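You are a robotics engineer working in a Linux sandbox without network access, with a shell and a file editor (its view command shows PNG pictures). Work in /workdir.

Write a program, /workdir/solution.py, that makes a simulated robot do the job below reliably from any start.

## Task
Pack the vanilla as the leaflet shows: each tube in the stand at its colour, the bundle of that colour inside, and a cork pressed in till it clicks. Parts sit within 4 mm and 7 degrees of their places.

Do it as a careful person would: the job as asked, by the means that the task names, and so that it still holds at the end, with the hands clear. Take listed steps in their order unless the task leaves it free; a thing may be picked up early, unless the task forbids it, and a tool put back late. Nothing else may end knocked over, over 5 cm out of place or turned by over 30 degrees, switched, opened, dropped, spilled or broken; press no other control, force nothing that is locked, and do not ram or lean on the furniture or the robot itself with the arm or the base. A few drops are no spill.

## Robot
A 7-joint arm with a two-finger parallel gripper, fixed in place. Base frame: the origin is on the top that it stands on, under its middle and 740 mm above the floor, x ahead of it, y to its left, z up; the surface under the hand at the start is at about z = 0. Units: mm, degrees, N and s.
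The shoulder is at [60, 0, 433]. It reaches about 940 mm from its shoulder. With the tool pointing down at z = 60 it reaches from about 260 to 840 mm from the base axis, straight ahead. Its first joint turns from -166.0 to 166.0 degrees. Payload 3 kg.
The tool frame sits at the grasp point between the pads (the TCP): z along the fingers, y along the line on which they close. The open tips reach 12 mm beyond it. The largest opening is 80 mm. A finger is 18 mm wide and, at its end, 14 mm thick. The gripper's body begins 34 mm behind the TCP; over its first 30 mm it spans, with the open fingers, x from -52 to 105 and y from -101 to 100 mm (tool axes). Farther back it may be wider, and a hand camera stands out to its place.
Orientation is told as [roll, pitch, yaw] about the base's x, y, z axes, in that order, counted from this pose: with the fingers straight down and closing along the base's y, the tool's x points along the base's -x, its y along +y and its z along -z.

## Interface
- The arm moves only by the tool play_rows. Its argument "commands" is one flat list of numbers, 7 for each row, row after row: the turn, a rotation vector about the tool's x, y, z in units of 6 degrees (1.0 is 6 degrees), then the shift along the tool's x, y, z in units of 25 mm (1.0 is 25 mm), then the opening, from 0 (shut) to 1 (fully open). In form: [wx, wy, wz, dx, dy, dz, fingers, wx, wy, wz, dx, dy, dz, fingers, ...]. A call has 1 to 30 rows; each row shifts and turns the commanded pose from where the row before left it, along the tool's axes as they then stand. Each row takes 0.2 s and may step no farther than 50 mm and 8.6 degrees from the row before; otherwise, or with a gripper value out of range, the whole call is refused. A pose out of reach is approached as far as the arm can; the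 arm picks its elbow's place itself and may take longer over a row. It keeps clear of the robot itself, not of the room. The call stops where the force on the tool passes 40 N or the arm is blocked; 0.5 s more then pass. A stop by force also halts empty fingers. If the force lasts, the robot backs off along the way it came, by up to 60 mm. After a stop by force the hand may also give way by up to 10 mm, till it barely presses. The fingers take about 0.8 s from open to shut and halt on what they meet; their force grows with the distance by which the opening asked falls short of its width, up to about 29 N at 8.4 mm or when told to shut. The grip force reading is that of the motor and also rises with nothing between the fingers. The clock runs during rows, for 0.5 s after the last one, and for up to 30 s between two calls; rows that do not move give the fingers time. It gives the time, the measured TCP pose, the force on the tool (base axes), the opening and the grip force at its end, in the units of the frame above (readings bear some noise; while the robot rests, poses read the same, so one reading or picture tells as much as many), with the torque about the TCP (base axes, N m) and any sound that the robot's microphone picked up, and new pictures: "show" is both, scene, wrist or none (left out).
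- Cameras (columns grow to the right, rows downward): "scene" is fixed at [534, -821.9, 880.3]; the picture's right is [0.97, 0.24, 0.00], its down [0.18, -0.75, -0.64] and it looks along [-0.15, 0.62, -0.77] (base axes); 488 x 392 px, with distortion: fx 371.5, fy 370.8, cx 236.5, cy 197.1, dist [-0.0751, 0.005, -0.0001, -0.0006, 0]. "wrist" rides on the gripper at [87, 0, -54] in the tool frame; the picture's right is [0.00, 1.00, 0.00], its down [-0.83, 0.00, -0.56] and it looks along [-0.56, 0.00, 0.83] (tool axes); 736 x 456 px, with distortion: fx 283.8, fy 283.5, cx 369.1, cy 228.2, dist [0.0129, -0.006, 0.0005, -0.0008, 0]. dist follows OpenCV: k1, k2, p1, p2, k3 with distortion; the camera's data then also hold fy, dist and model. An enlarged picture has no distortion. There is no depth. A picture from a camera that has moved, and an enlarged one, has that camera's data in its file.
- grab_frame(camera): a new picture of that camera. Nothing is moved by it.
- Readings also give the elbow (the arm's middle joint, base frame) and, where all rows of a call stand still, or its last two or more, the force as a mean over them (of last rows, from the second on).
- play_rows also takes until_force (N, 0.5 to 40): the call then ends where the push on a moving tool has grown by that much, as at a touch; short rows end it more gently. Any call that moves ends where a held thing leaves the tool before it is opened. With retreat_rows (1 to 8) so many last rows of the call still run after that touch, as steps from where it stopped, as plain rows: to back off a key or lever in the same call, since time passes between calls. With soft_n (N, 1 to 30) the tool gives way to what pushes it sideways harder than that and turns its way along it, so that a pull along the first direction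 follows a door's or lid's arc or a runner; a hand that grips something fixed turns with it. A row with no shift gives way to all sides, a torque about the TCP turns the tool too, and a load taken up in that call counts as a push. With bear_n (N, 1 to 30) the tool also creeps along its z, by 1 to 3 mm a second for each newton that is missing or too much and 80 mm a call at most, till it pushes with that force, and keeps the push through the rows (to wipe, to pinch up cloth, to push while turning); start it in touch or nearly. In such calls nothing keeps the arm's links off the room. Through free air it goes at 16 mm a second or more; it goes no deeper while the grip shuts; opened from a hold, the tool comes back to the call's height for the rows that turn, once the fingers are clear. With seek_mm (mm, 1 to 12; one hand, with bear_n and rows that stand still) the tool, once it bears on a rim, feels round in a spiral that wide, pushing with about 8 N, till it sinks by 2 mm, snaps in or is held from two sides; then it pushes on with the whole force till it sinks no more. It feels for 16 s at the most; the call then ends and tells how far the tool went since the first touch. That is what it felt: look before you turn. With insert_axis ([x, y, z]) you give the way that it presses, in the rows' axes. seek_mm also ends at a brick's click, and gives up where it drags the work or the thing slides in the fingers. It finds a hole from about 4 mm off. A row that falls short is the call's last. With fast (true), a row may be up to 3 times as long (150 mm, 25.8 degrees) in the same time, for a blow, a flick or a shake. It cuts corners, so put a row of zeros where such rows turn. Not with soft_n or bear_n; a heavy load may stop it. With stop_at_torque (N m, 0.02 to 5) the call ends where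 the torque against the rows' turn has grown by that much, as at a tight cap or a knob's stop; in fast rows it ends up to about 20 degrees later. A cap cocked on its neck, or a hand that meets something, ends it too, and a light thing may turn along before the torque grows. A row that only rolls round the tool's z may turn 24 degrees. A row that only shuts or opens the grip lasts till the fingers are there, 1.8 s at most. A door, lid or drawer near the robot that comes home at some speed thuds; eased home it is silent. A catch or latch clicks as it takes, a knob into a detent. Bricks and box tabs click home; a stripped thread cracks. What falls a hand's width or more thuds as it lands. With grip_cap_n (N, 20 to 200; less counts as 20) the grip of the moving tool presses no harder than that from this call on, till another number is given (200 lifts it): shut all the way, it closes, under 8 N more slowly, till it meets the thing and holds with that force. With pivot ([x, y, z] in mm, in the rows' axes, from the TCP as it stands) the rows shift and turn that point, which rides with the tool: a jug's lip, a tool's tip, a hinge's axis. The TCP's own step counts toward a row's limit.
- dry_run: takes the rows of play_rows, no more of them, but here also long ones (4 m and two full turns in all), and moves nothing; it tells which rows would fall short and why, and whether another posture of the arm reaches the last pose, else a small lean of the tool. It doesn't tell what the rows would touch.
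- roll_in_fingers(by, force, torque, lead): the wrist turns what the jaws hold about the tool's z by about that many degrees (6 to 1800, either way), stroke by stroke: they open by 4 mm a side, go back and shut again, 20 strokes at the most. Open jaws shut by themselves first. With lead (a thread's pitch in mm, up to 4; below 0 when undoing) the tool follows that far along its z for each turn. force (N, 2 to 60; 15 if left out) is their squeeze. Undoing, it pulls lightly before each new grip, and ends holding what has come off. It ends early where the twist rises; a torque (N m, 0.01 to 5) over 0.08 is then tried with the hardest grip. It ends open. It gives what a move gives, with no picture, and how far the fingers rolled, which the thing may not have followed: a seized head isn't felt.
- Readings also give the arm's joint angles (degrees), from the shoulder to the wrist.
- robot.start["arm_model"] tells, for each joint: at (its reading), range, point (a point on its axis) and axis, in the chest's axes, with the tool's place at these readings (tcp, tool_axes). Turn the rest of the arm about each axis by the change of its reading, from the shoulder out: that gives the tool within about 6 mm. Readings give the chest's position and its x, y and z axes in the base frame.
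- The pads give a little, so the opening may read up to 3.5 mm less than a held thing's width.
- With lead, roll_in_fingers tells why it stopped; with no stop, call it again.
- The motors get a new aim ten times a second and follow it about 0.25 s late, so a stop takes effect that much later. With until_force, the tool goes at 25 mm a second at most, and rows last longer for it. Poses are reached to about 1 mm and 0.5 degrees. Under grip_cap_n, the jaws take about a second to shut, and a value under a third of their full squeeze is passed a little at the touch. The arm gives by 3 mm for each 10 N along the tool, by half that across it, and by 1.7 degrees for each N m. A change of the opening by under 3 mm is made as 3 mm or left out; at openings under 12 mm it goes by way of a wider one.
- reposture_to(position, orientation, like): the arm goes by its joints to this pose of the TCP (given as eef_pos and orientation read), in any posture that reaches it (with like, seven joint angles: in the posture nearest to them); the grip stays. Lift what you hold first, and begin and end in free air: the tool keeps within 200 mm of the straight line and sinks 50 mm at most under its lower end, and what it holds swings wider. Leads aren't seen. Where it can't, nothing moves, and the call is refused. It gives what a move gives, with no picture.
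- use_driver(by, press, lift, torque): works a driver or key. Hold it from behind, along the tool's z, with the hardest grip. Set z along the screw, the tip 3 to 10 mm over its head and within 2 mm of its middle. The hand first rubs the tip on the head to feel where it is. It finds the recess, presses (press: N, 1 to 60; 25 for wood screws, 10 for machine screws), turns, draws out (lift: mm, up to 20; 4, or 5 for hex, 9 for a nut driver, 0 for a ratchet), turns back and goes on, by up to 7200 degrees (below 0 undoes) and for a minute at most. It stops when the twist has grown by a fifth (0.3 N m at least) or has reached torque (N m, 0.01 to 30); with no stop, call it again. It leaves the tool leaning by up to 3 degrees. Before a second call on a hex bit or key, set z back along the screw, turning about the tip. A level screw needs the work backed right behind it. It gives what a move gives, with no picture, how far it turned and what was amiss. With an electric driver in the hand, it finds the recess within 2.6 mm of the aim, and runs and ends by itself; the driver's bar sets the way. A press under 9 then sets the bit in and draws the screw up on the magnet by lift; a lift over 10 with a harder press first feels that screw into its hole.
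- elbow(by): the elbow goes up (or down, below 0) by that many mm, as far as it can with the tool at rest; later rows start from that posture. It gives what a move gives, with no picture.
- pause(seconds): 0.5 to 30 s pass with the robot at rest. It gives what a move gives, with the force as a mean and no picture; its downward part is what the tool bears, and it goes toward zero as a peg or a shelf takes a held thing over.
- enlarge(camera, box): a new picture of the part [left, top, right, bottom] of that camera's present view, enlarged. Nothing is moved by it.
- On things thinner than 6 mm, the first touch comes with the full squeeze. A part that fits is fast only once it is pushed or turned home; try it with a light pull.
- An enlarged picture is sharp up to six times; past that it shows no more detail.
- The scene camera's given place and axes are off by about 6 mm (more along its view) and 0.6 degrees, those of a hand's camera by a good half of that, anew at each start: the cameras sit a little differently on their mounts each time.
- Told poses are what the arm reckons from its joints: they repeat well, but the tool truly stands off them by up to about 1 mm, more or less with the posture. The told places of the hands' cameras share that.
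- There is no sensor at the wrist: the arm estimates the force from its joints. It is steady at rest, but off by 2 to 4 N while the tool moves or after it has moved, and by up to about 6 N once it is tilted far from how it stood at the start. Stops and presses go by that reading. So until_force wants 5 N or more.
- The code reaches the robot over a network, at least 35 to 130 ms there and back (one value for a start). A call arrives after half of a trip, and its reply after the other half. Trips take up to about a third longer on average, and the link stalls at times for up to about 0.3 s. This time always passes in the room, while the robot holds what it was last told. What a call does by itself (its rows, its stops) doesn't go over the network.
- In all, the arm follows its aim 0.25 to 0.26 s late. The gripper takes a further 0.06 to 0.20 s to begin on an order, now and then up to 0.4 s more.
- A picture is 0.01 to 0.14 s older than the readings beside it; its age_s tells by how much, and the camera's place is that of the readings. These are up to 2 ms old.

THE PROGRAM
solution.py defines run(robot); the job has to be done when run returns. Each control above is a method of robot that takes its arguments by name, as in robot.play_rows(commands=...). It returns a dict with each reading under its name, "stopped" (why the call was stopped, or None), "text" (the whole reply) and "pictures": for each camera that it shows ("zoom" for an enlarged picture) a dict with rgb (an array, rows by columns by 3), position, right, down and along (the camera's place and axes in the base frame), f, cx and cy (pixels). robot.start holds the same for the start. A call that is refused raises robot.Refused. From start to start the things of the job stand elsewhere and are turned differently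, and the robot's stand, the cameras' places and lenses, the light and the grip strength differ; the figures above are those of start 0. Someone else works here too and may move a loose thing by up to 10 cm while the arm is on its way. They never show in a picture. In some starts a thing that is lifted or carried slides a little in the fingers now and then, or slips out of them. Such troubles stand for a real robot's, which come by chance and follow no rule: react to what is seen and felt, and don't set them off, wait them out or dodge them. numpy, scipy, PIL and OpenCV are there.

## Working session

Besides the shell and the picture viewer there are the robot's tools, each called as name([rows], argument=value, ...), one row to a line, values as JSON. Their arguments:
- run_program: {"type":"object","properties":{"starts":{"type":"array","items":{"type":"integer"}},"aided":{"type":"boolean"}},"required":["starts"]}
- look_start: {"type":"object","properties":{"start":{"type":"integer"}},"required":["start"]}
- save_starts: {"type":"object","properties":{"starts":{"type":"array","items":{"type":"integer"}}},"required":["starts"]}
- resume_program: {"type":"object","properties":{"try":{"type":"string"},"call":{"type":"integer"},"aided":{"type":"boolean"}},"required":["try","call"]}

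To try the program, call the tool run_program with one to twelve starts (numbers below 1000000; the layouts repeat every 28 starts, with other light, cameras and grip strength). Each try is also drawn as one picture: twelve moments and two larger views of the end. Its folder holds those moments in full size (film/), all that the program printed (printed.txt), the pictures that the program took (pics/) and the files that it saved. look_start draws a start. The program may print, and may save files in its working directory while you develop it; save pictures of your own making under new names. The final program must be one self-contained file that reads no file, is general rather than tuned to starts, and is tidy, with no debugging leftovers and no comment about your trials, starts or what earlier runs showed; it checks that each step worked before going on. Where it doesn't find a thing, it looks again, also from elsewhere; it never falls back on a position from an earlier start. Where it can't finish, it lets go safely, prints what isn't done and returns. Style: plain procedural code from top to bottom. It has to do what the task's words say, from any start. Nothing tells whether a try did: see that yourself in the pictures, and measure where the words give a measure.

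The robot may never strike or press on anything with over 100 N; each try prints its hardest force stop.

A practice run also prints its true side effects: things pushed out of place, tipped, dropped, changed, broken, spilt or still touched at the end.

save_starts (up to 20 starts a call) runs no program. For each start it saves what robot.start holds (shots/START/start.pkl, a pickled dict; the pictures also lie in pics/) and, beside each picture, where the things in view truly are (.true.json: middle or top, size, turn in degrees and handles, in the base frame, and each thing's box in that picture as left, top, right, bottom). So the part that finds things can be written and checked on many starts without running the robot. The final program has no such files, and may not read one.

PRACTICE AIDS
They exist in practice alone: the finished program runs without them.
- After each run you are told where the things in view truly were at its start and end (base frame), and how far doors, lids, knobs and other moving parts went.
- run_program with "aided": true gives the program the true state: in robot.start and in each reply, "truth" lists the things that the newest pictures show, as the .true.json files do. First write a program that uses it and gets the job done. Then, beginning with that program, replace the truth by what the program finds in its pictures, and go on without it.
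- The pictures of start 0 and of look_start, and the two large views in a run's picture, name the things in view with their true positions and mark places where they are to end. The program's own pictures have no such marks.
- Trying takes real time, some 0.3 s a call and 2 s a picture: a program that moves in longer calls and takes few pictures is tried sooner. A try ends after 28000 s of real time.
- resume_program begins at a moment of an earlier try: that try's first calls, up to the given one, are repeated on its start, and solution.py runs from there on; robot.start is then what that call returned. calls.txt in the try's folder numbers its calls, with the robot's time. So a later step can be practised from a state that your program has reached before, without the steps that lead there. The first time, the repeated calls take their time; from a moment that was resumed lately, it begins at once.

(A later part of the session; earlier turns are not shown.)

```bash
cd /workdir; cat src/30_sight.py
```

```text
COLOURS = ("red", "yellow", "green", "blue")
WOOD = np.array([0.19, -0.34, 4.4])
PALETTE = {  # log(red / green), log(blue / green) and log brightness of each kind of surface
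    "red": [(1.05, -0.1, 4.0), (0.85, -0.15, 2.9), (0.65, -0.1, 4.1), (0.62, -0.14, 3.3), (0.48, -0.08, 4.4)],
    "yellow": [(0.16, -1.25, 4.3), (0.12, -1.0, 3.3), (0.14, -0.85, 3.9)],
    "green": [(-0.55, -0.5, 3.9), (-0.55, -0.5, 3.0), (-0.28, -0.3, 3.9), (-0.3, -0.35, 3.3)],
    "blue": [(-0.45, 0.55, 4.0), (-0.45, 0.45, 3.0), (-0.28, 0.32, 4.1), (-0.35, 0.25, 3.4)],
    "lid": [(0.23, -0.12, 3.7), (0.3, -0.23, 3.55), (0.13, -0.04, 3.95), (0.33, -0.23, 3.95), (0.09, -0.03, 4.15)],
    "bark": [(0.4, -0.5, 3.1), (0.31, -0.42, 2.75), (0.3, -0.2, 3.0)],
    "black": [(0.0, 0.0, 2.1)],
    "pale": [(0.0, -0.03, 5.3), (0.0, -0.03, 4.7), (0.03, -0.14, 4.5)],
    "orange": [(0.5, -1.2, 4.4), (0.45, -0.9, 4.6)],
    "wood": [(0.19, -0.34, 4.7), (0.19, -0.35, 4.25), (0.19, -0.36, 3.75), (0.3, -0.5, 4.2)],
    "grey": [(-0.02, 0.04, 3.9), (-0.02, 0.04, 3.2), (-0.26, -0.04, 4.2), (-0.26, -0.04, 3.5)]}
MIXES = {"brown": ("lid", "bark"), "gloss": ("lid", "grey"), "glass": COLOURS + ("lid", "pale", "grey")}
SHADES = {  # finer shades, which tell a cork's head from the table and its shadows
    "top": [(0.31, -0.23, 3.55), (0.25, -0.16, 3.65), (0.19, -0.08, 3.88), (0.1, -0.03, 4.15), (0.04, -0.01, 4.55),
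            (0.17, -0.13, 3.45)],
    "rim": [(0.24, -0.48, 2.95), (0.33, -0.54, 2.85), (0.42, -0.5, 3.05), (0.33, -0.42, 3.35), (0.38, -0.33, 3.3),
            (0.26, -0.36, 2.85), (0.3, -0.3, 3.75)],
    "table": [(0.15, -0.24, 4.65), (0.19, -0.34, 4.6), (0.2, -0.34, 4.15), (0.15, -0.26, 4.1), (0.18, -0.34, 3.65),
              (0.24, -0.42, 4.45), (0.23, -0.43, 3.9)],
    "grey": [(0.0, 0.0, 3.2), (0.0, 0.0, 3.7), (0.04, -0.12, 3.6), (0.02, -0.1, 4.1), (0.02, -0.11, 4.55), (0.01, -0.04, 5.0)]}
TINTS = list(PALETTE) + list(MIXES) + ["top", "head"]
HOLES = dict(zip(COLOURS, (-99.0, -33.0, 33.0, 99.0)))
STAND_TOP, HOLE_FLOOR, TUBE_LENGTH, BUNDLE_LENGTH, TIE, CORK_HEIGHT = 34.0, 8.0, 150.0, 126.0, 33.5, 27.0
LEAFLET_LEAN = turn(0, np.radians(63))
LYING = turn(1, np.pi / 2)
RESTS = {  # the ways in which a thing can rest, before it is shifted and turned on the table
    "tube": [frame(), frame([0, 0, 15], LYING)],
    "bundle": [frame([0, 0, 22], LYING), frame([0, 0, 9], LYING), frame([0, 0, STAND_TOP + 9], LYING)],
    "cork": [frame(), frame([0, 0, CORK_HEIGHT], turn(1, np.pi)), frame([0, 0, 10], turn(1, np.radians(65)))]}


def patch(tint, corners, count=4):
    """A flat face as (tint, points along its outline, the outline's steps), counter-clockwise from the front."""
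    corners = np.array(corners, float)
    steps = (np.roll(corners, -1, 0) - corners) / count
    points = corners[:, None] + (np.arange(count)[:, None] + 0.5) * steps[:, None]
    return tint, points.reshape(-1, 3), np.repeat(steps, count, 0)


def drum(tint, low, high, radius, eye, ends=True, count=5):
    """The outline of a cylinder about z as seen from the eye; without ends, that of a band round it."""
    bearing, height = np.arctan2(eye[:, 1:2], eye[:, :1]), eye[:, 2:]
    half = np.arccos(np.minimum(1, radius / (norm(eye[:, :2])[:, None] + 1e-6)))
    under = np.where(ends & (height < low), 2 * half - 2 * np.pi, 2 * half)
    over = np.where(ends & (height > high), 2 * np.pi - 2 * half, -2 * half)
    points, steps = [], []
    for start, sweep, z, rise, n in ((-half, under, low, 0, 10), (half, 0 * half, low, high - low, count),
                                     (half, over, high, 0, 10), (-half, 0 * half, high, low - high, count)):
        share = (np.arange(n) + 0.5) / n
        x, y = radius * np.cos(bearing + start + sweep * share), radius * np.sin(bearing + start + sweep * share)
        points.append(np.stack([x, y, z + rise * share + 0 * x], -1))
        steps.append(np.stack([-y * sweep, x * sweep, rise + 0 * x], -1) / n)
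    return tint, np.concatenate(points, 1), np.concatenate(steps, 1)


def crosses(points, eye, low, high, radius):
    """Whether the lines of sight through these points pass through a cylinder about z."""
    eye, way = eye[:, None], points - eye[:, None]
    ends = np.sort([(z - eye[..., 2]) / (way[..., 2] + 1e-9) for z in (low, high)], 0)
    nearest = np.clip(-(way * eye)[..., :2].sum(-1) / (norm(way[..., :2]) ** 2 + 1e-9), *ends)
    return norm((eye + nearest[..., None] * way)[..., :2]) < radius


def cork_faces(held, eye):
    """A cork's dark head, less what its stem hides, with that stem and the head's top."""
    rise = (eye[:, 2:] - 26) / norm(eye)[:, None]
    tint, points, steps = drum("wood", 1.2, np.clip(13 - 16 * rise, 2, 13), 11.7, eye, False)
    stem = tint, np.delete(points, np.s_[15:25], 1), np.delete(steps, np.s_[15:25], 1)
    if held:
        return [(0.6, drum("brown", 12.6, 23.9, 16.8, eye, False)), (0.5 * (rise < 0.7), stem),
                (0.5 * (rise > 0), drum("gloss", 26.2, 26.3, 15, eye))]
    head, below = drum("head", 12.6, 25.5, 16.8, eye), eye[:, 2:] < 12
    _, points, steps = drum("wood", 0.5, 12.6, 11.7, eye)
    return [(0.8 * ~crosses(head[1], eye, 0.5, 12.6, 13.5), head),
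            (0.8 * (below & crosses(points, eye, 12.6, 25, 14.5)), ("head", points, -steps)),
            (0.4 * (rise > 0.35), drum("top", 24, 25.5, 16.8, eye))]


def faces(thing, eye):
    """A thing's faces in its own axes, each with a weight; the first is the one to look for."""
    if thing.kind == "stand":
        mark = np.array([[-20, -34, STAND_TOP], [20, -34, STAND_TOP], [20, -23, STAND_TOP], [-20, -23, STAND_TOP]])
        return ([(1, patch(colour, mark + [x, 0, 0])) for colour, x in HOLES.items()]
                + [(0.3, patch("black", rings([STAND_TOP - 1], 15.8, 16) + [x, 0, 0], 1)) for x in HOLES.values()])
    if thing.kind == "leaflet":
        return [(1, patch("pale", np.array([[-210, 0, 0], [210, 0, 0], [210, 297, 0], [-210, 297, 0]]) @ LEAFLET_LEAN.T, 10))]
    if thing.kind == "tube":
        return [(1, drum(thing.colour, 36, 66, 15, eye, False)), (0.35, drum("glass", 0, TUBE_LENGTH, 14.9, eye, count=12))]
    if thing.kind == "bundle":
        return ([(1, drum(thing.colour, z - 5.8, z + 5.8, 8.85, eye, False)) for z in (-TIE, TIE)]
                + [(0.3, drum("brown", 6 - TIE, TIE - 6, 8, eye, False))])
    if thing.kind == "cork":
        return cork_faces(thing.held, eye)
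    if thing.kind == "mug":
        return [(1, drum("pale", 0, 95, 39, eye))]
    return [(1, drum("orange", 25, 45, 33, eye))]


def outline(thing, poses, eye):
    """For each pose: points on the thing's edges, the way out across each, its length as seen, and the tints inside."""
    eye = apply(np.linalg.inv(poses), [eye])[:, 0]
    parts = faces(thing, eye)
    points, steps = (np.concatenate([np.broadcast_to(face[k], (len(poses),) + face[k].shape[-2:]) for _, face in parts], 1)
                     for k in (1, 2))
    weights = np.concatenate([weight * np.ones((len(poses), face[1].shape[-2])) for weight, face in parts], 1)
    tints = np.concatenate([np.full(face[1].shape[-2], TINTS.index(face[0])) for _, face in parts])
    sight = points - eye[:, None]
    out = np.cross(sight / norm(sight)[..., None], steps) @ np.swapaxes(poses[:, :3, :3], -1, -2)
    return apply(poses, points), out / (norm(out)[..., None] + 1e-9), weights * norm(out), tints


def colour_features(rgb):
    logs = np.log(cv2.GaussianBlur(rgb.astype(np.float32), (0, 0), 0.6) + 6)
    return logs @ np.array([[1, 0, 1 / 3], [-1, -1, 1 / 3], [0, 1, 1 / 3]], np.float32)


def colour_cast(pictures):
    """How the camera and the light shift the colours, judged by the wooden table."""
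    features = np.vstack([colour_features(picture["rgb"])[::6, ::6].reshape(-1, 3) for picture in pictures])
    middle = WOOD
    for _ in range(5):
        middle = np.median(features[(np.abs(features - middle) < [0.13, 0.15, 0.6]).all(1)], 0)
    return middle - WOOD


def likeness(features, palette, scale):
    """For each kind of surface in the palette, a map of how near the pixels come to it."""
    planes, scale = np.moveaxis(features, -1, 0), np.float32(scale) * np.float32(6) ** 0.5
    planes = [plane / step for plane, step in zip(planes, scale)]

    def near(sample):
        return 1 / np.square(np.square(1 + sum((plane - value) ** 2 for plane, value in zip(planes, np.float32(sample) / scale))))

    return {name: sum(map(near, samples)) for name, samples in palette.items()}


def view_of(picture, cast, mount, tool, opening):
    """A picture as a pinhole view with a map of how much each pixel belongs to each tint; NaN on the fingers."""
    rgb, f, centre = picture["rgb"], picture["f"], np.array([picture["cx"], picture["cy"]])
    if "dist" in picture:
        lens, plain = (np.array([[f, 0, centre[0]], [0, fy, centre[1]], [0, 0, 1]]) for fy in (picture["fy"], f))
        grid = cv2.initUndistortRectifyMap(lens, np.array(picture["dist"], float), None, plain, rgb.shape[1::-1], cv2.CV_32F)
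        rgb = cv2.remap(rgb, *grid, cv2.INTER_LINEAR, borderMode=cv2.BORDER_REPLICATE)
    features = colour_features(rgb) - cast.astype(np.float32)
    maps, shades = likeness(features, PALETTE, [0.09, 0.09, 0.3]), likeness(features, SHADES, [0.035, 0.04, 0.17])
    total, fine = sum(maps.values()), sum(shades.values()) + 0.01
    maps |= {mix: sum(maps[tint] for tint in tints) for mix, tints in MIXES.items()}
    maps |= {"top": shades["top"] / fine * total, "head": (shades["top"] + shades["rim"]) / fine * total}
    axes = Rotation.from_matrix(np.column_stack([picture["right"], picture["down"], picture["along"]])).as_matrix()
    view = SimpleNamespace(pose=frame(picture["position"], axes) @ mount, f=f, centre=centre, features=features,
                           planes=np.moveaxis(cv2.GaussianBlur(rgb.astype(np.float32), (0, 0), 0.6), -1, 0).copy())
    for side in (1, -1):
        for low, high in (([-11, 0, -10], [12, 17, 15]), ([-12, 8, -34], [13, 30, -4])):
            paint(total, view, apply(tool, (skin(low, high, 99) + [0, opening / 2, 0]) * [1, side, 1]), np.nan)
    view.maps = np.array([maps[tint] for tint in TINTS]) / total
    return view


def pixels(view, points):
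    seen = (points - view.pose[:3, 3]) @ view.pose[:3, :3]
    return view.f * seen[..., :2] / np.maximum(seen[..., 2:], 1e-3) + view.centre


def grain(view, points):
    """The size of a pixel at these points."""
    return np.maximum((points - view.pose[:3, 3]) @ view.pose[:3, 2], 1) / view.f


def shares(view, tints, points):
    """How much the picture shows these tints at these points; NaN where they are out of sight."""
    u, v = np.moveaxis(pixels(view, points), -1, 0)
    return ndimage.map_coordinates(view.maps, [np.broadcast_to(tints, u.shape), v, u], order=1, cval=np.nan)


def colours(view, points):
    """The picture's red, green and blue at these points."""
    u, v = np.moveaxis(pixels(view, points), -1, 0)
    return np.stack([ndimage.map_coordinates(plane, [v, u], order=1, mode="nearest") for plane in view.planes], -1)


def unlike(a, b):
    """How clearly two colours differ, from 0 to 1, with more regard for hue than for brightness."""
    change = (a - b) / (a + b + 24)
    hue = change - change.mean(-1, keepdims=True)
    size = (change ** 2).mean(-1) + 9 * (hue ** 2).mean(-1)
    return size / (size + 0.08 ** 2)


def paint(image, view, points, value):
    """Fills the part of the image that the hull of these points covers."""
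    if (grain(view, points) > 10 / view.f).all():
        cv2.fillConvexPoly(image, cv2.convexHull(np.clip(pixels(view, points), -9000, 9000).astype(np.int32)), value)


def match(thing, poses, view, gap=0.8, plain=0.0):
    """For each pose: the mean contrast across the thing's edges, and the length of edge that is in sight.

    The contrast is that of the thing's own tints and, for the share given by plain, that of any two colours."""
    points, out, lengths, tints = outline(thing, poses, view.pose[:3, 3])
    out = out * np.maximum(gap, 1.5 * grain(view, points))[..., None]
    contrast = shares(view, tints, points - out) - shares(view, tints, points + 1.5 * out)
    if plain:
        contrast += plain * (unlike(colours(view, points - out), colours(view, points + out)) - contrast)
    seen = (lengths * np.isfinite(contrast)).sum(1)
    return np.nansum(lengths * contrast, 1) / (seen + 1e-6), seen


def edge_points(thing, pose, view, reach):
    """Model points, with the planes through the camera in which the picture shows their edges, and weights."""
    points, out, lengths, tints = outline(thing, pose[None], view.pose[:3, 3])
    points, out, lengths = points[0], out[0], lengths[0]
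    pitch = np.maximum(0.5 * grain(view, points), reach / 16)[:, None]
    offsets = np.arange(-22, 23) * pitch
    spots = points[:, None] + offsets[..., None] * out[:, None]
    drop = -4 * ndimage.gaussian_filter1d(shares(view, tints[:, None], spots), 1.6, axis=1, order=1, truncate=3)
    profile = ndimage.gaussian_filter1d(colours(view, spots), 1.0, axis=1)
    ahead, behind = (ndimage.shift(profile, [0, by, 0], order=0, mode="nearest") for by in (-2, 2))
    slope = norm(np.gradient(profile, axis=1))
    crest = slope >= ndimage.maximum_filter1d(slope, 3, axis=1)
    strength = np.nan_to_num(crest * unlike(ahead, behind) * np.clip(0.35 + 1.5 * drop, 0, 1))
    peak = (strength * np.exp(-0.5 * (offsets / np.maximum(reach, 3 * pitch)) ** 2)).argmax(1)[:, None]
    around = slope ** 3 * (np.abs(np.arange(45) - peak) <= 2) + 1e-12
    rays = points + out * ((around * offsets).sum(1) / around.sum(1))[:, None] - view.pose[:3, 3]
    normals = out - rays * ((out * rays).sum(1) / norm(rays) ** 2)[:, None]
    trust = np.clip(2.5 * np.take_along_axis(strength, peak, 1)[:, 0] - 0.15, 0, 1)
    weights = np.sqrt(lengths / 20) * trust / (0.25 + 0.3 * grain(view, points))
    return apply(np.linalg.inv(pose), points), normals @ view.pose[:3, :3], weights


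def nudge(values):
    """A small change of pose from three shifts and a rotation vector."""
    return frame(values[:3], Rotation.from_rotvec(values[3:]).as_matrix())


def fit(thing, pose, views, base, play, reach=5.0, mount_play=np.zeros(6)):
    """The pose that fits the thing's edges to the views, and the matching change to the camera's mount.

    The thing may shift and turn in the axes of base by about as much as play allows."""
    play = np.concatenate([play, mount_play])
    free, inner = np.flatnonzero(play), np.linalg.inv(base) @ pose

    def unpack(values):
        change = np.zeros(12)
        change[free] = values * play[free]
        return base @ nudge(change[:6]) @ inner, nudge(change[6:])

    def misfit(values, edges):
        tried, mount = unpack(values)
        misses = [(apply(np.linalg.inv(view.pose @ mount) @ tried, points) * normals).sum(1) * weights
                  for view, (points, normals, weights) in zip(views, edges)]
        misses = np.concatenate(misses)
        return np.concatenate([misses / (1 + (misses / 0.3 / width) ** 2) ** 0.35, values])

    values = np.zeros(len(free))
    for width in (reach, reach, reach / 2, reach / 4, reach / 4):
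        pose, mount = unpack(values)
        moved = [SimpleNamespace(**{**vars(view), "pose": view.pose @ mount}) for view in views]
        edges = [edge_points(thing, pose, view, width) for view in moved]
        values = optimize.least_squares(misfit, values, args=(edges,), method="lm", xtol=1e-4, ftol=1e-4, max_nfev=150).x
    return unpack(values)


def upright(pose):
    return abs(pose[2, 2]) > 0.97


def key_point(thing):
    return faces(thing, np.array([[0.0, 0.0, 500.0]]))[0][1][1].reshape(-1, 3).mean(0) * (
        1 if thing.kind in ("stand", "leaflet") else UP)


def settle(thing, pose, view, loose=False):
    """Fits a resting thing to the view, as (evidence, contrast, pose); a loose fit lets it also lean or lie higher."""
    base = frame(apply(pose, [key_point(thing)])[0], turn(2, np.arctan2(pose[1, 2], pose[0, 2])))
    turns = thing.kind in ("stand", "leaflet") or not upright(pose)
    size = 10 if thing.kind == "leaflet" else 1
    play = [20, 20, 10 * loose, 0, 0.15 * loose, 0.3 * turns]
    pose = fit(thing, pose, [view], base, play, 3 + 2 * size)[0]
    contrast, seen = (value[0] for value in match(thing, pose[None], view, 0.8 * size))
    return (contrast - 0.3) * seen, contrast, pose


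def sightings(thing, view, hidden, possible):
    """Poses at which the view shows such a thing, as (evidence, contrast, pose), from the blobs of its tint."""
    size = {"leaflet": 10.0, "mug": 2.0, "orange": 2.0}.get(thing.kind, 1.0)
    key, eye = key_point(thing), view.pose[:3, 3]
    tint = TINTS.index(faces(thing, np.ones((1, 3)))[0][1][0])
    mask = cv2.morphologyEx(np.uint8(view.maps[tint] > (0.3 if thing.kind == "tube" else 0.55)), cv2.MORPH_CLOSE, np.ones((3, 3)))
    for other in hidden:
        points, out, _, tints = outline(other, other.pose[None], eye)
        if tint in tints and other.kind != "leaflet":
            paint(mask, view, (points + 3 * out)[0, tints == tint], 0)
    _, _, stats, middles = cv2.connectedComponentsWithStats(mask)
    grid = np.array([[x, y, 0] for x in range(-2, 3) for y in range(-2, 3)]) * 4.0 * size
    found = []
    for area, middle in zip(stats[1:, cv2.CC_STAT_AREA], middles[1:]):
        ray = view.pose[:3, :3] @ [*(middle - view.centre) / view.f, 1]
        for unusual, rest in enumerate(RESTS.get(thing.kind, [frame()])):
            spot = eye + ray * (apply(rest, [key])[0, 2] - eye[2]) / min(ray[2], -1e-3)
            if not 30 * size ** 2 < area * grain(view, spot) ** 2 < 2200 * size ** 2 or not possible(spot):
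                continue
            round_one = upright(rest) and thing.kind not in ("stand", "leaflet")
            poses = frame(axes=turn(2, np.linspace(0, 2 * np.pi, 1 if round_one else 90, endpoint=False))) @ rest
            poses = shifted(poses, spot - apply(poses, [key])[:, 0])
            if len(poses) > 1 and thing.kind != "leaflet":
                contrast, seen = match(thing, poses, view, 3.5)
                poses = poses[np.argsort(-(contrast - 0.1) * seen)[:12]]
            for spread, keep in ((1, 8), (0.35, 1)):
                poses = shifted(np.repeat(poses, len(grid), 0), np.tile(spread * grid, (len(poses), 1)))
                contrast, seen = match(thing, poses, view, (1 + 2.5 * spread) * size)
                poses = poses[np.argsort(-(contrast - 0.1) * seen)[:keep]]
            if contrast.max() < 0.3:
                continue
            evidence, contrast, pose = settle(thing, poses[0], view)
            found.append((evidence * (0.85 if unusual else 1), contrast, pose))
            if not upright(rest) and thing.kind != "cork" and contrast > 0.3 and grain(view, spot) < 1.2:
                evidence, contrast, pose = settle(thing, pose, view, loose=True)
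                found.append((evidence * 0.75, contrast, pose))
    return sorted(found, key=lambda sighting: -sighting[0])


def stitched(tiles):
    """One picture from four enlarged quarters of the same view."""
    f = tiles[0]["f"]
    corner = np.array([tiles[0]["cx"], tiles[0]["cy"]])
    maps = [np.array([[f / t["f"], 0, corner[0] - t["cx"] * f / t["f"]], [0, f / t["f"], corner[1] - t["cy"] * f / t["f"]]]) for t in tiles]
    size = (maps[3] @ [*tiles[3]["rgb"].shape[1::-1], 1]).astype(int) - 3
    rgb = np.zeros((size[1], size[0], 3), np.uint8)
    for tile, matrix in zip(tiles, maps):
        cv2.warpAffine(tile["rgb"], matrix, size, rgb, cv2.INTER_LINEAR, cv2.BORDER_TRANSPARENT)
    return {**tiles[3], "rgb": rgb, "f": f, "cx": corner[0], "cy": corner[1]}
```

```bash
cd /workdir; cat src/40_move.py src/50_look.py
```

```text
BODIES = {  # each round thing's extent along its axis, and its radius
    "tube": (0, TUBE_LENGTH, 15), "bundle": (-BUNDLE_LENGTH / 2, BUNDLE_LENGTH / 2, 9.5), "cork": (0, CORK_HEIGHT, 17),
    "mug": (0, 97, 78), "orange": (0, 72, 40)}
FIXTURES = [  # the table, the robot's plate with its foot and post, and the robot's trunk
    solid(frame([0, 0, -50]), [3000, 3000, 50]), solid(frame([-30, 45, 85]), [180, 165, 15]),
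    solid(frame([0, 0, 35]), [0, 0, 35], 100), solid(frame([-160, 170, 700]), [0, 0, 600], 32),
    solid(frame([20, 0, 130]), [40, 25, 30], 72), solid(frame([60, 0, 215]), [0, 0, 115], 66),
    solid(frame([60, 0, 415]), [0, 0, 85], 105)]


def furniture(job):
    """The fixtures, the leaflet with its prop, the wall behind it and the stand, as solids."""
    sheet = job.leaflet.pose
    return FIXTURES + [
        solid(sheet @ frame(axes=LEAFLET_LEAN) @ frame([0, 149, -26]), [213, 151, 30]),
        solid(sheet @ frame([0, 165, 133]), [213, 32, 133]), solid(sheet @ frame([0, 300, 600]), [2000, 100, 800]),
        solid(shifted(job.stand.pose, STAND_TOP / 2 * UP), [135, 38, STAND_TOP / 2])]


def body(kind, pose):
    low, high, radius = BODIES[kind]
    return solid(pose @ frame([0, 0, (low + high) / 2]), [0, 0, (high - low) / 2], radius)


def obstacles(job, but=None):
    """All that is known to stand about, as solids."""
    solids = furniture(job)
    for thing in job.things:
        if thing.bed is not None:
            solids += [solid(thing.bed @ frame([0, 0, 3]), [60, 30, 4])]
            solids += [solid(thing.bed @ frame([x, 0, 7]), [7, 34, 7]) for x in (-TIE, TIE)]
        if thing.pose is not None and not thing.held and thing is not but:
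            solids.append(body(thing.kind, thing.pose))
    return solids


def load_shape(job):
    """Balls, in the tool's axes, that fill what the hand holds."""
    for thing in job.things:
        if thing.held:
            low, high, radius = BODIES[thing.kind]
            line = np.linspace(low + 0.7 * radius, high - 0.7 * radius, 12)[:, None] * UP
            return balls(apply(np.linalg.inv(thing.grip), line), radius + 1)
    return np.zeros((0, 4))


def note(job, reply):
    """Takes over the readings of a reply and tells whether the move ran to its end."""
    axes = Rotation.from_euler("xyz", reply["orientation"], degrees=True).as_matrix() @ DOWN_AXES
    job.tool, job.q = frame(reply["eef_pos"], axes), np.radians(reply["joint angles"])
    job.width, job.push = reply["gripper_width"], reply["contact_force"][2]
    job.heard += str(reply.get("heard", ""))
    for thing in job.things:
        if thing.held:
            thing.pose = job.tool @ np.linalg.inv(thing.grip)
            if job.opening == 0 and job.width < 6:
                lose(thing)
                raise RuntimeError(f"the {thing.name} slipped out of the fingers")
    return not reply.get("stopped")


def lose(thing):
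    """Forgets where a thing is, but not where to begin looking for it."""
    thing.last, thing.pose, thing.held, thing.placed = thing.pose[:3, 3], None, False, False


def play(job, rows, **options):
    rows = np.column_stack([rows, np.full(len(rows), job.opening / 80)])
    return all(note(job, job.robot.play_rows(commands=rows[first:first + 30].ravel().tolist(), **options))
               for first in range(0, len(rows), 30))


def set_fingers(job, opening):
    job.opening = opening
    play(job, np.zeros((1, 6)))


def glide(job, goal, step=15.0, **options):
    """Moves the tool straight to the goal, by at most the step in each row; tells whether it got there."""
    twist, way = rotation_vector(job.tool[:3, :3].T @ goal[:3, :3]), goal[:3, 3] - job.tool[:3, 3]
    count = int(max(norm(way) / step, np.degrees(norm(twist)) / 4)) + 1
    axes = job.tool[:3, :3] @ Rotation.from_rotvec(np.outer(np.arange(count) / count, twist)).as_matrix()
    rows = np.column_stack([np.tile(np.degrees(twist) / 6, (count, 1)), way @ axes / 25]) / count
    return play(job, np.vstack([rows, np.zeros(6)]), **options)


def swing(job, goal, stretch=0.9):
    """Moves the arm by its joints to a posture, in stretches short enough to be accepted and gone straight."""
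    for q in np.linspace(job.q, goal, int(np.abs(goal - job.q).max() / stretch) + 2)[1:]:
        tool = tool_at(q)
        try:
            reply = job.robot.reposture_to(position=tool[:3, 3].tolist(), like=np.degrees(q).tolist(),
                                           orientation=roll_pitch_yaw(tool[:3, :3] @ DOWN_AXES).tolist())
        except job.robot.Refused as refusal:
            if stretch < 0.15:
                raise RuntimeError(f"a move was refused: {refusal}") from refusal
            swing(job, q, stretch / 3)
            continue
        if not note(job, reply):
            raise RuntimeError(f"a move was stopped: {reply['stopped']}")


def travel(job, goal):
    """Takes the arm to a posture, round all that stands about; tells whether there was a free way."""
    way = joint_path(job.q, goal, hand_shape(job.width, load_shape(job)), obstacles(job), job.chance)
    for posture in way:
        swing(job, posture)
    return bool(way) and play(job, np.zeros((1, 6)))
CAMERA = np.array([87.0, 0.0, -54.0])
QUARTERS = ([0, 0, 376, 233], [360, 0, 736, 233], [0, 223, 376, 456], [360, 223, 736, 456])
SURVEY_BEARINGS = (55, 0, -55, -90, -28, 28, 90)
SEATS = {"tube": HOLE_FLOOR, "bundle": HOLE_FLOOR + 6 + BUNDLE_LENGTH / 2, "cork": HOLE_FLOOR + TUBE_LENGTH - 12}
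PROOF = {"cork": (17, 0.5)}
HUES = dict(zip(COLOURS, ([1, 0, 0], [0, -1, 0], [-0.7, -0.7, 0], [-0.6, 0.8, 0])))


def new_thing(kind, slot=None):
    colour = None if kind == "cork" else slot
    return SimpleNamespace(kind=kind, colour=colour, name=f"{colour} {kind}" if colour else kind, slot=slot, pose=None,
                           last=None, grain=np.inf, evidence=0, views=[], bed=None, grip=None, held=False, placed=False)


def seat(job, thing):
    """The pose in which a thing is to end."""
    return job.stand.pose @ frame([HOLES[thing.slot], 0, SEATS[thing.kind]])


def spot_of(thing, pose):
    return apply(pose, [key_point(thing)])[0]


def in_sight(job, view, thing, spot):
    """Whether such a thing at this spot would be over this table and show well in the view."""
    x, y, _ = apply(np.linalg.inv(job.leaflet.pose), [spot])[0]
    sight = view.pose[:3, 3] - spot
    framed = (np.abs(pixels(view, spot) - view.centre) < view.centre).all() and grain(view, spot) < 2.4
    screens = [body(other.kind, other.pose) for other in job.things
               if other.placed or thing.kind == "cork" and other.colour and other.pose is not None]
    return (norm(spot[:2]) < 1080 and abs(x) < 720 and y > -650 and framed and sight[2] > 0.42 * norm(sight)
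            and clearance(np.linspace(spot, spot + sight, 80), 0.0, furniture(job) + screens) > 0)


def snap(job):
    picture = job.robot.grab_frame(camera="wrist")["pictures"]["wrist"]
    return view_of(picture, job.cast, job.mount, job.tool, job.width)


def track_stand(job, view):
    """Brings the stand's pose up to date and tells whether the view shows it well."""
    stand = job.stand
    evidence, _, pose = settle(stand, stand.pose, view)
    if evidence < 120:
        near = sightings(stand, view, [], lambda spot: norm(spot - spot_of(stand, stand.pose)) < 200)
        evidence, _, pose = near[0] if near else (0, 0, None)
    if evidence < 120:
        return False
    sight = view.pose[:3, 3] - pose[:3, 3]
    if norm(sight) ** 2 / sight[2] < 480 or apart(pose, stand.pose) > 6:
        stand.pose = pose
    for thing in job.things:
        if thing.placed:
            thing.pose = seat(job, thing)
    return True


def take_sighting(thing, evidence, pose, view):
    """Sets a thing's pose from a sighting, unless a closer look has already shown it on that line of sight."""
    spot = spot_of(thing, pose)
    if thing.pose is not None:
        offset = norm(pixels(view, spot) - pixels(view, spot_of(thing, thing.pose))) * grain(view, spot)
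        if offset < 10 and grain(view, spot) > 1.3 * thing.grain:
            return
        if thing.kind == "bundle" and pose[:3, 2] @ thing.pose[:3, 2] < 0:
            pose = pose @ frame(axes=DOWN_AXES)
        pose = aligned(thing.pose, pose)
    thing.pose, thing.grain, thing.evidence = pose, grain(view, spot), evidence
    if thing.kind == "bundle":
        bed = frame([*pose[:2, 3], 0], turn(2, np.arctan2(pose[1, 2], pose[0, 2])))
        thing.bed = bed if 17 < pose[2, 3] < 28 and abs(pose[2, 2]) < 0.08 else None


def best_sightings(job, alike, view):
    """Where the view shows things of one sort, as (evidence, pose); less proof is needed where one is known to be."""
    hidden, enough = [job.stand] + [thing for thing in job.things if thing.placed], PROOF.get(alike[0].kind, (13, 0.4))
    anywhere = sightings(alike[0], view, hidden, lambda spot: in_sight(job, view, alike[0], spot))
    found = [(evidence, pose) for evidence, contrast, pose in anywhere if evidence > enough[0] and contrast > enough[1]]
    for thing in alike:
        if thing.pose is not None and 0.1 < grain(view, spot_of(thing, thing.pose)) < 1:
            evidence, _, pose = settle(thing, thing.pose, view)
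            contrast, seen = match(thing, pose[None], view, plain=0.5)
            if contrast[0] > 0.45 and seen[0] > 40 and apart(pose, thing.pose) < 8:
                found.append((max(evidence, 10) * 1.1, pose))
    best = []
    for evidence, pose in sorted(found, key=lambda sighting: -sighting[0]):
        if all(norm(spot_of(alike[0], pose) - spot_of(alike[0], other)) > 28 for _, other in best):
            best.append((evidence, pose))
    return best[:len(alike) + 1]


def mismatch(job, view, thing, evidence, pose):
    """How unlikely it is that a sighting is of this thing; endless if the thing is better known to be far from it."""
    if thing.pose is None:
        return 30 - evidence / 100
    spot = spot_of(thing, thing.pose)
    distance = norm(spot_of(thing, pose) - spot)
    if distance < 25:
        return distance / 10 - evidence / 10
    if thing.kind == "cork" and not (distance < 130 and in_sight(job, view, thing, spot)):
        return np.inf
    return distance / 10 + 40 + thing.evidence - evidence if evidence > thing.evidence * (0.5 if distance < 130 else 1) else np.inf


def notice(job, view):
    """Brings the poses of the loose things up to date, and returns those that the view shows."""
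    track_stand(job, view)
    loose, seen = [thing for thing in job.things if not (thing.held or thing.placed)], []
    for name in sorted({thing.name for thing in loose}):
        alike = [thing for thing in loose if thing.name == name]
        found = best_sightings(job, alike, view)
        costs = np.array([[mismatch(job, view, thing, *sighting) for sighting in found] for thing in alike])
        for _ in range(min(costs.shape)):
            j, k = np.unravel_index(costs.argmin(), costs.shape)
            if np.isfinite(costs[j, k]):
                take_sighting(alike[j], *found[k], view)
                seen.append(alike[j])
            costs[j], costs[:, k] = np.inf, np.inf
    return seen


def look(job, points, distance, slant, earlier, but=None):
    """A view of the points from about this far and this slant, or None; it joins the earlier views, and differs from them."""
    points, solids = np.array(points, float), obstacles(job)
    bearings, slants = (grid.ravel() for grid in np.meshgrid(np.radians(np.arange(0, 360, 15)), np.radians([-12, 0, 14])))
    axes = turn(2, bearings) @ turn(1, -np.radians(slant - 26) - slants) @ DOWN_AXES
    eyes = points.mean(0) - distance * axes @ turn(1, np.radians(-26)) @ UP
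    costs, entries = rate_poses(frame(eyes - axes @ CAMERA, axes), hand_shape(job.width, load_shape(job)), solids, job.q)
    lines = points[:, None] + np.linspace(0.06, 0.9, 24)[:, None] * (eyes[:, None, None] - points[:, None])
    costs += 6 * (clearance(lines, 0.0, obstacles(job, but)) < 4).mean(1) + 3 * np.abs(slants) + job.chance.uniform(0, 0.2, len(costs))
    for camera in earlier[-3:]:
        costs += 1.5 * (1 + axes[:, :, 1] @ camera[:3, 0]) ** 2
    for k in np.argsort(costs)[:3]:
        if np.isfinite(costs[k]) and travel(job, entries[k]):
            view = snap(job)
            earlier.append(view.pose)
            return view
    return None


def stand_marks(job):
    return apply(job.stand.pose, [[x, -28, STAND_TOP + 2] for x in HOLES.values()])


def survey(job):
    """Looks over the table from high up; finds the stand and the leaflet, and returns the pictures."""
    glide(job, shifted(job.tool, max(1, 450 - job.tool[2, 3]) * UP), 35)
    side, shots = 1 if job.tool[1, 3] > 0 else -1, []
    for bearing in SURVEY_BEARINGS:
        swing(job, np.radians([side * bearing, -25, 0, 117, 0, 104, 0]))
        play(job, np.zeros((2, 6)))
        tiles = [job.robot.enlarge(camera="wrist", box=box)["pictures"]["zoom"] for box in QUARTERS]
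        shots.append((stitched(tiles), job.tool))
        if len(shots) < 3:
            continue
        job.cast = colour_cast([picture for picture, _ in shots])
        views = [view_of(picture, job.cast, job.mount, tool, job.width) for picture, tool in shots]
        for thing, reach in ((job.stand, 1000), (job.leaflet, 650)):
            middle = np.zeros(3) if thing is job.stand else job.stand.pose[:3, 3]
            found = [sighting for view in views for sighting in sightings(thing, view, [], lambda spot: norm(spot - middle) < reach)]
            evidence, _, pose = max(found, key=lambda sighting: sighting[0], default=(0, 0, None))
            if evidence < 180:
                break
            thing.pose = pose
        else:
            return views
    raise RuntimeError("the stand and the leaflet are nowhere to be seen")


def calibrate(job, views):
    """Finds how the wrist camera really sits from three sides of the stand, and takes stock of all the views."""
    sides, earlier = [], []
    for distance in (330, 250, 290, 330, 290, 330):
        view = look(job, apply(job.stand.pose, [[0, -15, STAND_TOP]]), distance, 26, earlier)
        before = job.stand.pose
        if view and track_stand(job, view):
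            sides = sides + [view] if apart(before, job.stand.pose) < 25 else [view]
        if len(sides) == 3:
            break
    else:
        raise RuntimeError("the stand can't be seen from close by")
    stand = job.stand
    stand.pose, job.mount = fit(stand, stand.pose, sides, stand.pose, [20, 20, 0, 0, 0, 0.3], 8, [3, 3, 3, 0.007, 0.007, 0.007])
    for view in views + sides:
        view.pose = view.pose @ job.mount
        notice(job, view)


def inspect(job, thing):
    """Tells whether a close look shows a loose thing about where it is thought to be; if not, it counts as lost."""
    for distance in (250, 350, 280):
        view = look(job, [spot_of(thing, thing.pose)], distance, 34, thing.views, thing)
        if view and any(thing is other for other in notice(job, view)) and grain(view, spot_of(thing, thing.pose)) < 1.35:
            return True
    lose(thing)
    return False


def find(job, thing):
    """Gets a close look at a loose thing, if need be by going over the table part by part; tells whether it showed."""
    if thing.pose is not None and inspect(job, thing):
        return True
    spots = apply(job.leaflet.pose, [[x, y, 0] for x in (-450, -150, 150, 450) for y in (-440, -150)] + [[-380, 80, 0], [380, 80, 0]])
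    start = job.stand.pose[:3, 3] if thing.last is None else thing.last * [1, 1, 0]
    places = [(spot, []) for spot in [start, *sorted(spots, key=lambda spot: norm(spot - start))]]
    for spot, earlier in places[:1] + 2 * places:
        view = look(job, [spot + 40 * UP], 380, 32, earlier)
        if view:
            notice(job, view)
        if thing.pose is not None and inspect(job, thing):
            return True
    return False


def measure_load(job, thing, view):
    """Finds how the held thing sits between the fingers, where it may have slid or turned; tells whether it shows."""
    base = frame(job.tool[:3, 3], thing.pose[:3, :3])
    inner = np.linalg.inv(base) @ thing.pose
    slide = 12 if thing.kind == "cork" else 45
    across, lengthwise, tilt = (grid.ravel() for grid in np.meshgrid(
        np.arange(-9, 10, 3), np.arange(-slide, slide + 1, 3), np.radians(np.arange(-45, 46, 2.5))))
    poses = base @ frame(axes=turn(1, tilt)) @ frame(np.column_stack([across, 0 * tilt, lengthwise])) @ inner
    contrast, seen = match(thing, poses, view, 1.2, 0.5)
    likely = (contrast - 0.2) * seen * np.exp(-np.abs(across) / 40 - np.abs(lengthwise) / 150 - np.abs(tilt) / 2)
    fits = [fit(thing, thing.pose, [view], base, [0.7, 1, 0.7, 0.01, 0.015, 0], 2)[0]]
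    fits += [fit(thing, pose, [view], frame(job.tool[:3, 3], pose[:3, :3]), [8, 1, 12, 0.01, 0.25, 0], 3)[0]
             for pose in [thing.pose, *poses[np.argsort(-likely)[:5]]]]
    contrast, seen = match(thing, np.array(fits), view, 0.4, 0.8)
    evidence = (contrast - 0.2) * seen * [1 if k == 0 else 0.88 - apart(pose, thing.pose) / 400 for k, pose in enumerate(fits)]
    if contrast[evidence.argmax()] > 0.3:
        thing.pose = fits[evidence.argmax()]
        thing.grip = np.linalg.inv(thing.pose) @ job.tool
    return contrast[evidence.argmax()] > 0.3


def shows_seated(job, thing, view):
    """Whether the view shows the thing in its place in the stand."""
    pose = seat(job, thing)
    if thing.kind != "bundle":
        _, contrast, fitted = settle(thing, pose, view)
        return contrast > 0.3 and apart(fitted, pose) < 4
    towards = view.pose[:3, 3] - pose[:3, 3]
    front = along(pose[:3, 3], UP) @ frame(axes=turn(2, np.arctan2(towards[1], towards[0])))
    u, v = pixels(view, apply(front, [[8, y, TIE + z] for z in range(-20, 21, 2) for y in (-4, 0, 4)])).T
    hue = ndimage.map_coordinates(view.features @ HUES[thing.colour], [v, u], order=1, cval=np.nan).reshape(-1, 3).mean(1)
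    return hue[6:15].max() - max(hue[:6].min(), hue[15:].min()) > 0.08


def confirm(job, thing):
    """Looks at the stand, from more sides if need be, and tells whether the thing shows in its place."""
    earlier = []
    for distance in (310, 280, 350):
        spot = spot_of(thing, seat(job, thing)) + TIE * UP * (thing.kind == "bundle")
        view = look(job, np.vstack([stand_marks(job), spot, spot]), distance, 36, earlier, thing)
        if view:
            notice(job, view)
            if shows_seated(job, thing, view):
                return True
    return False
```

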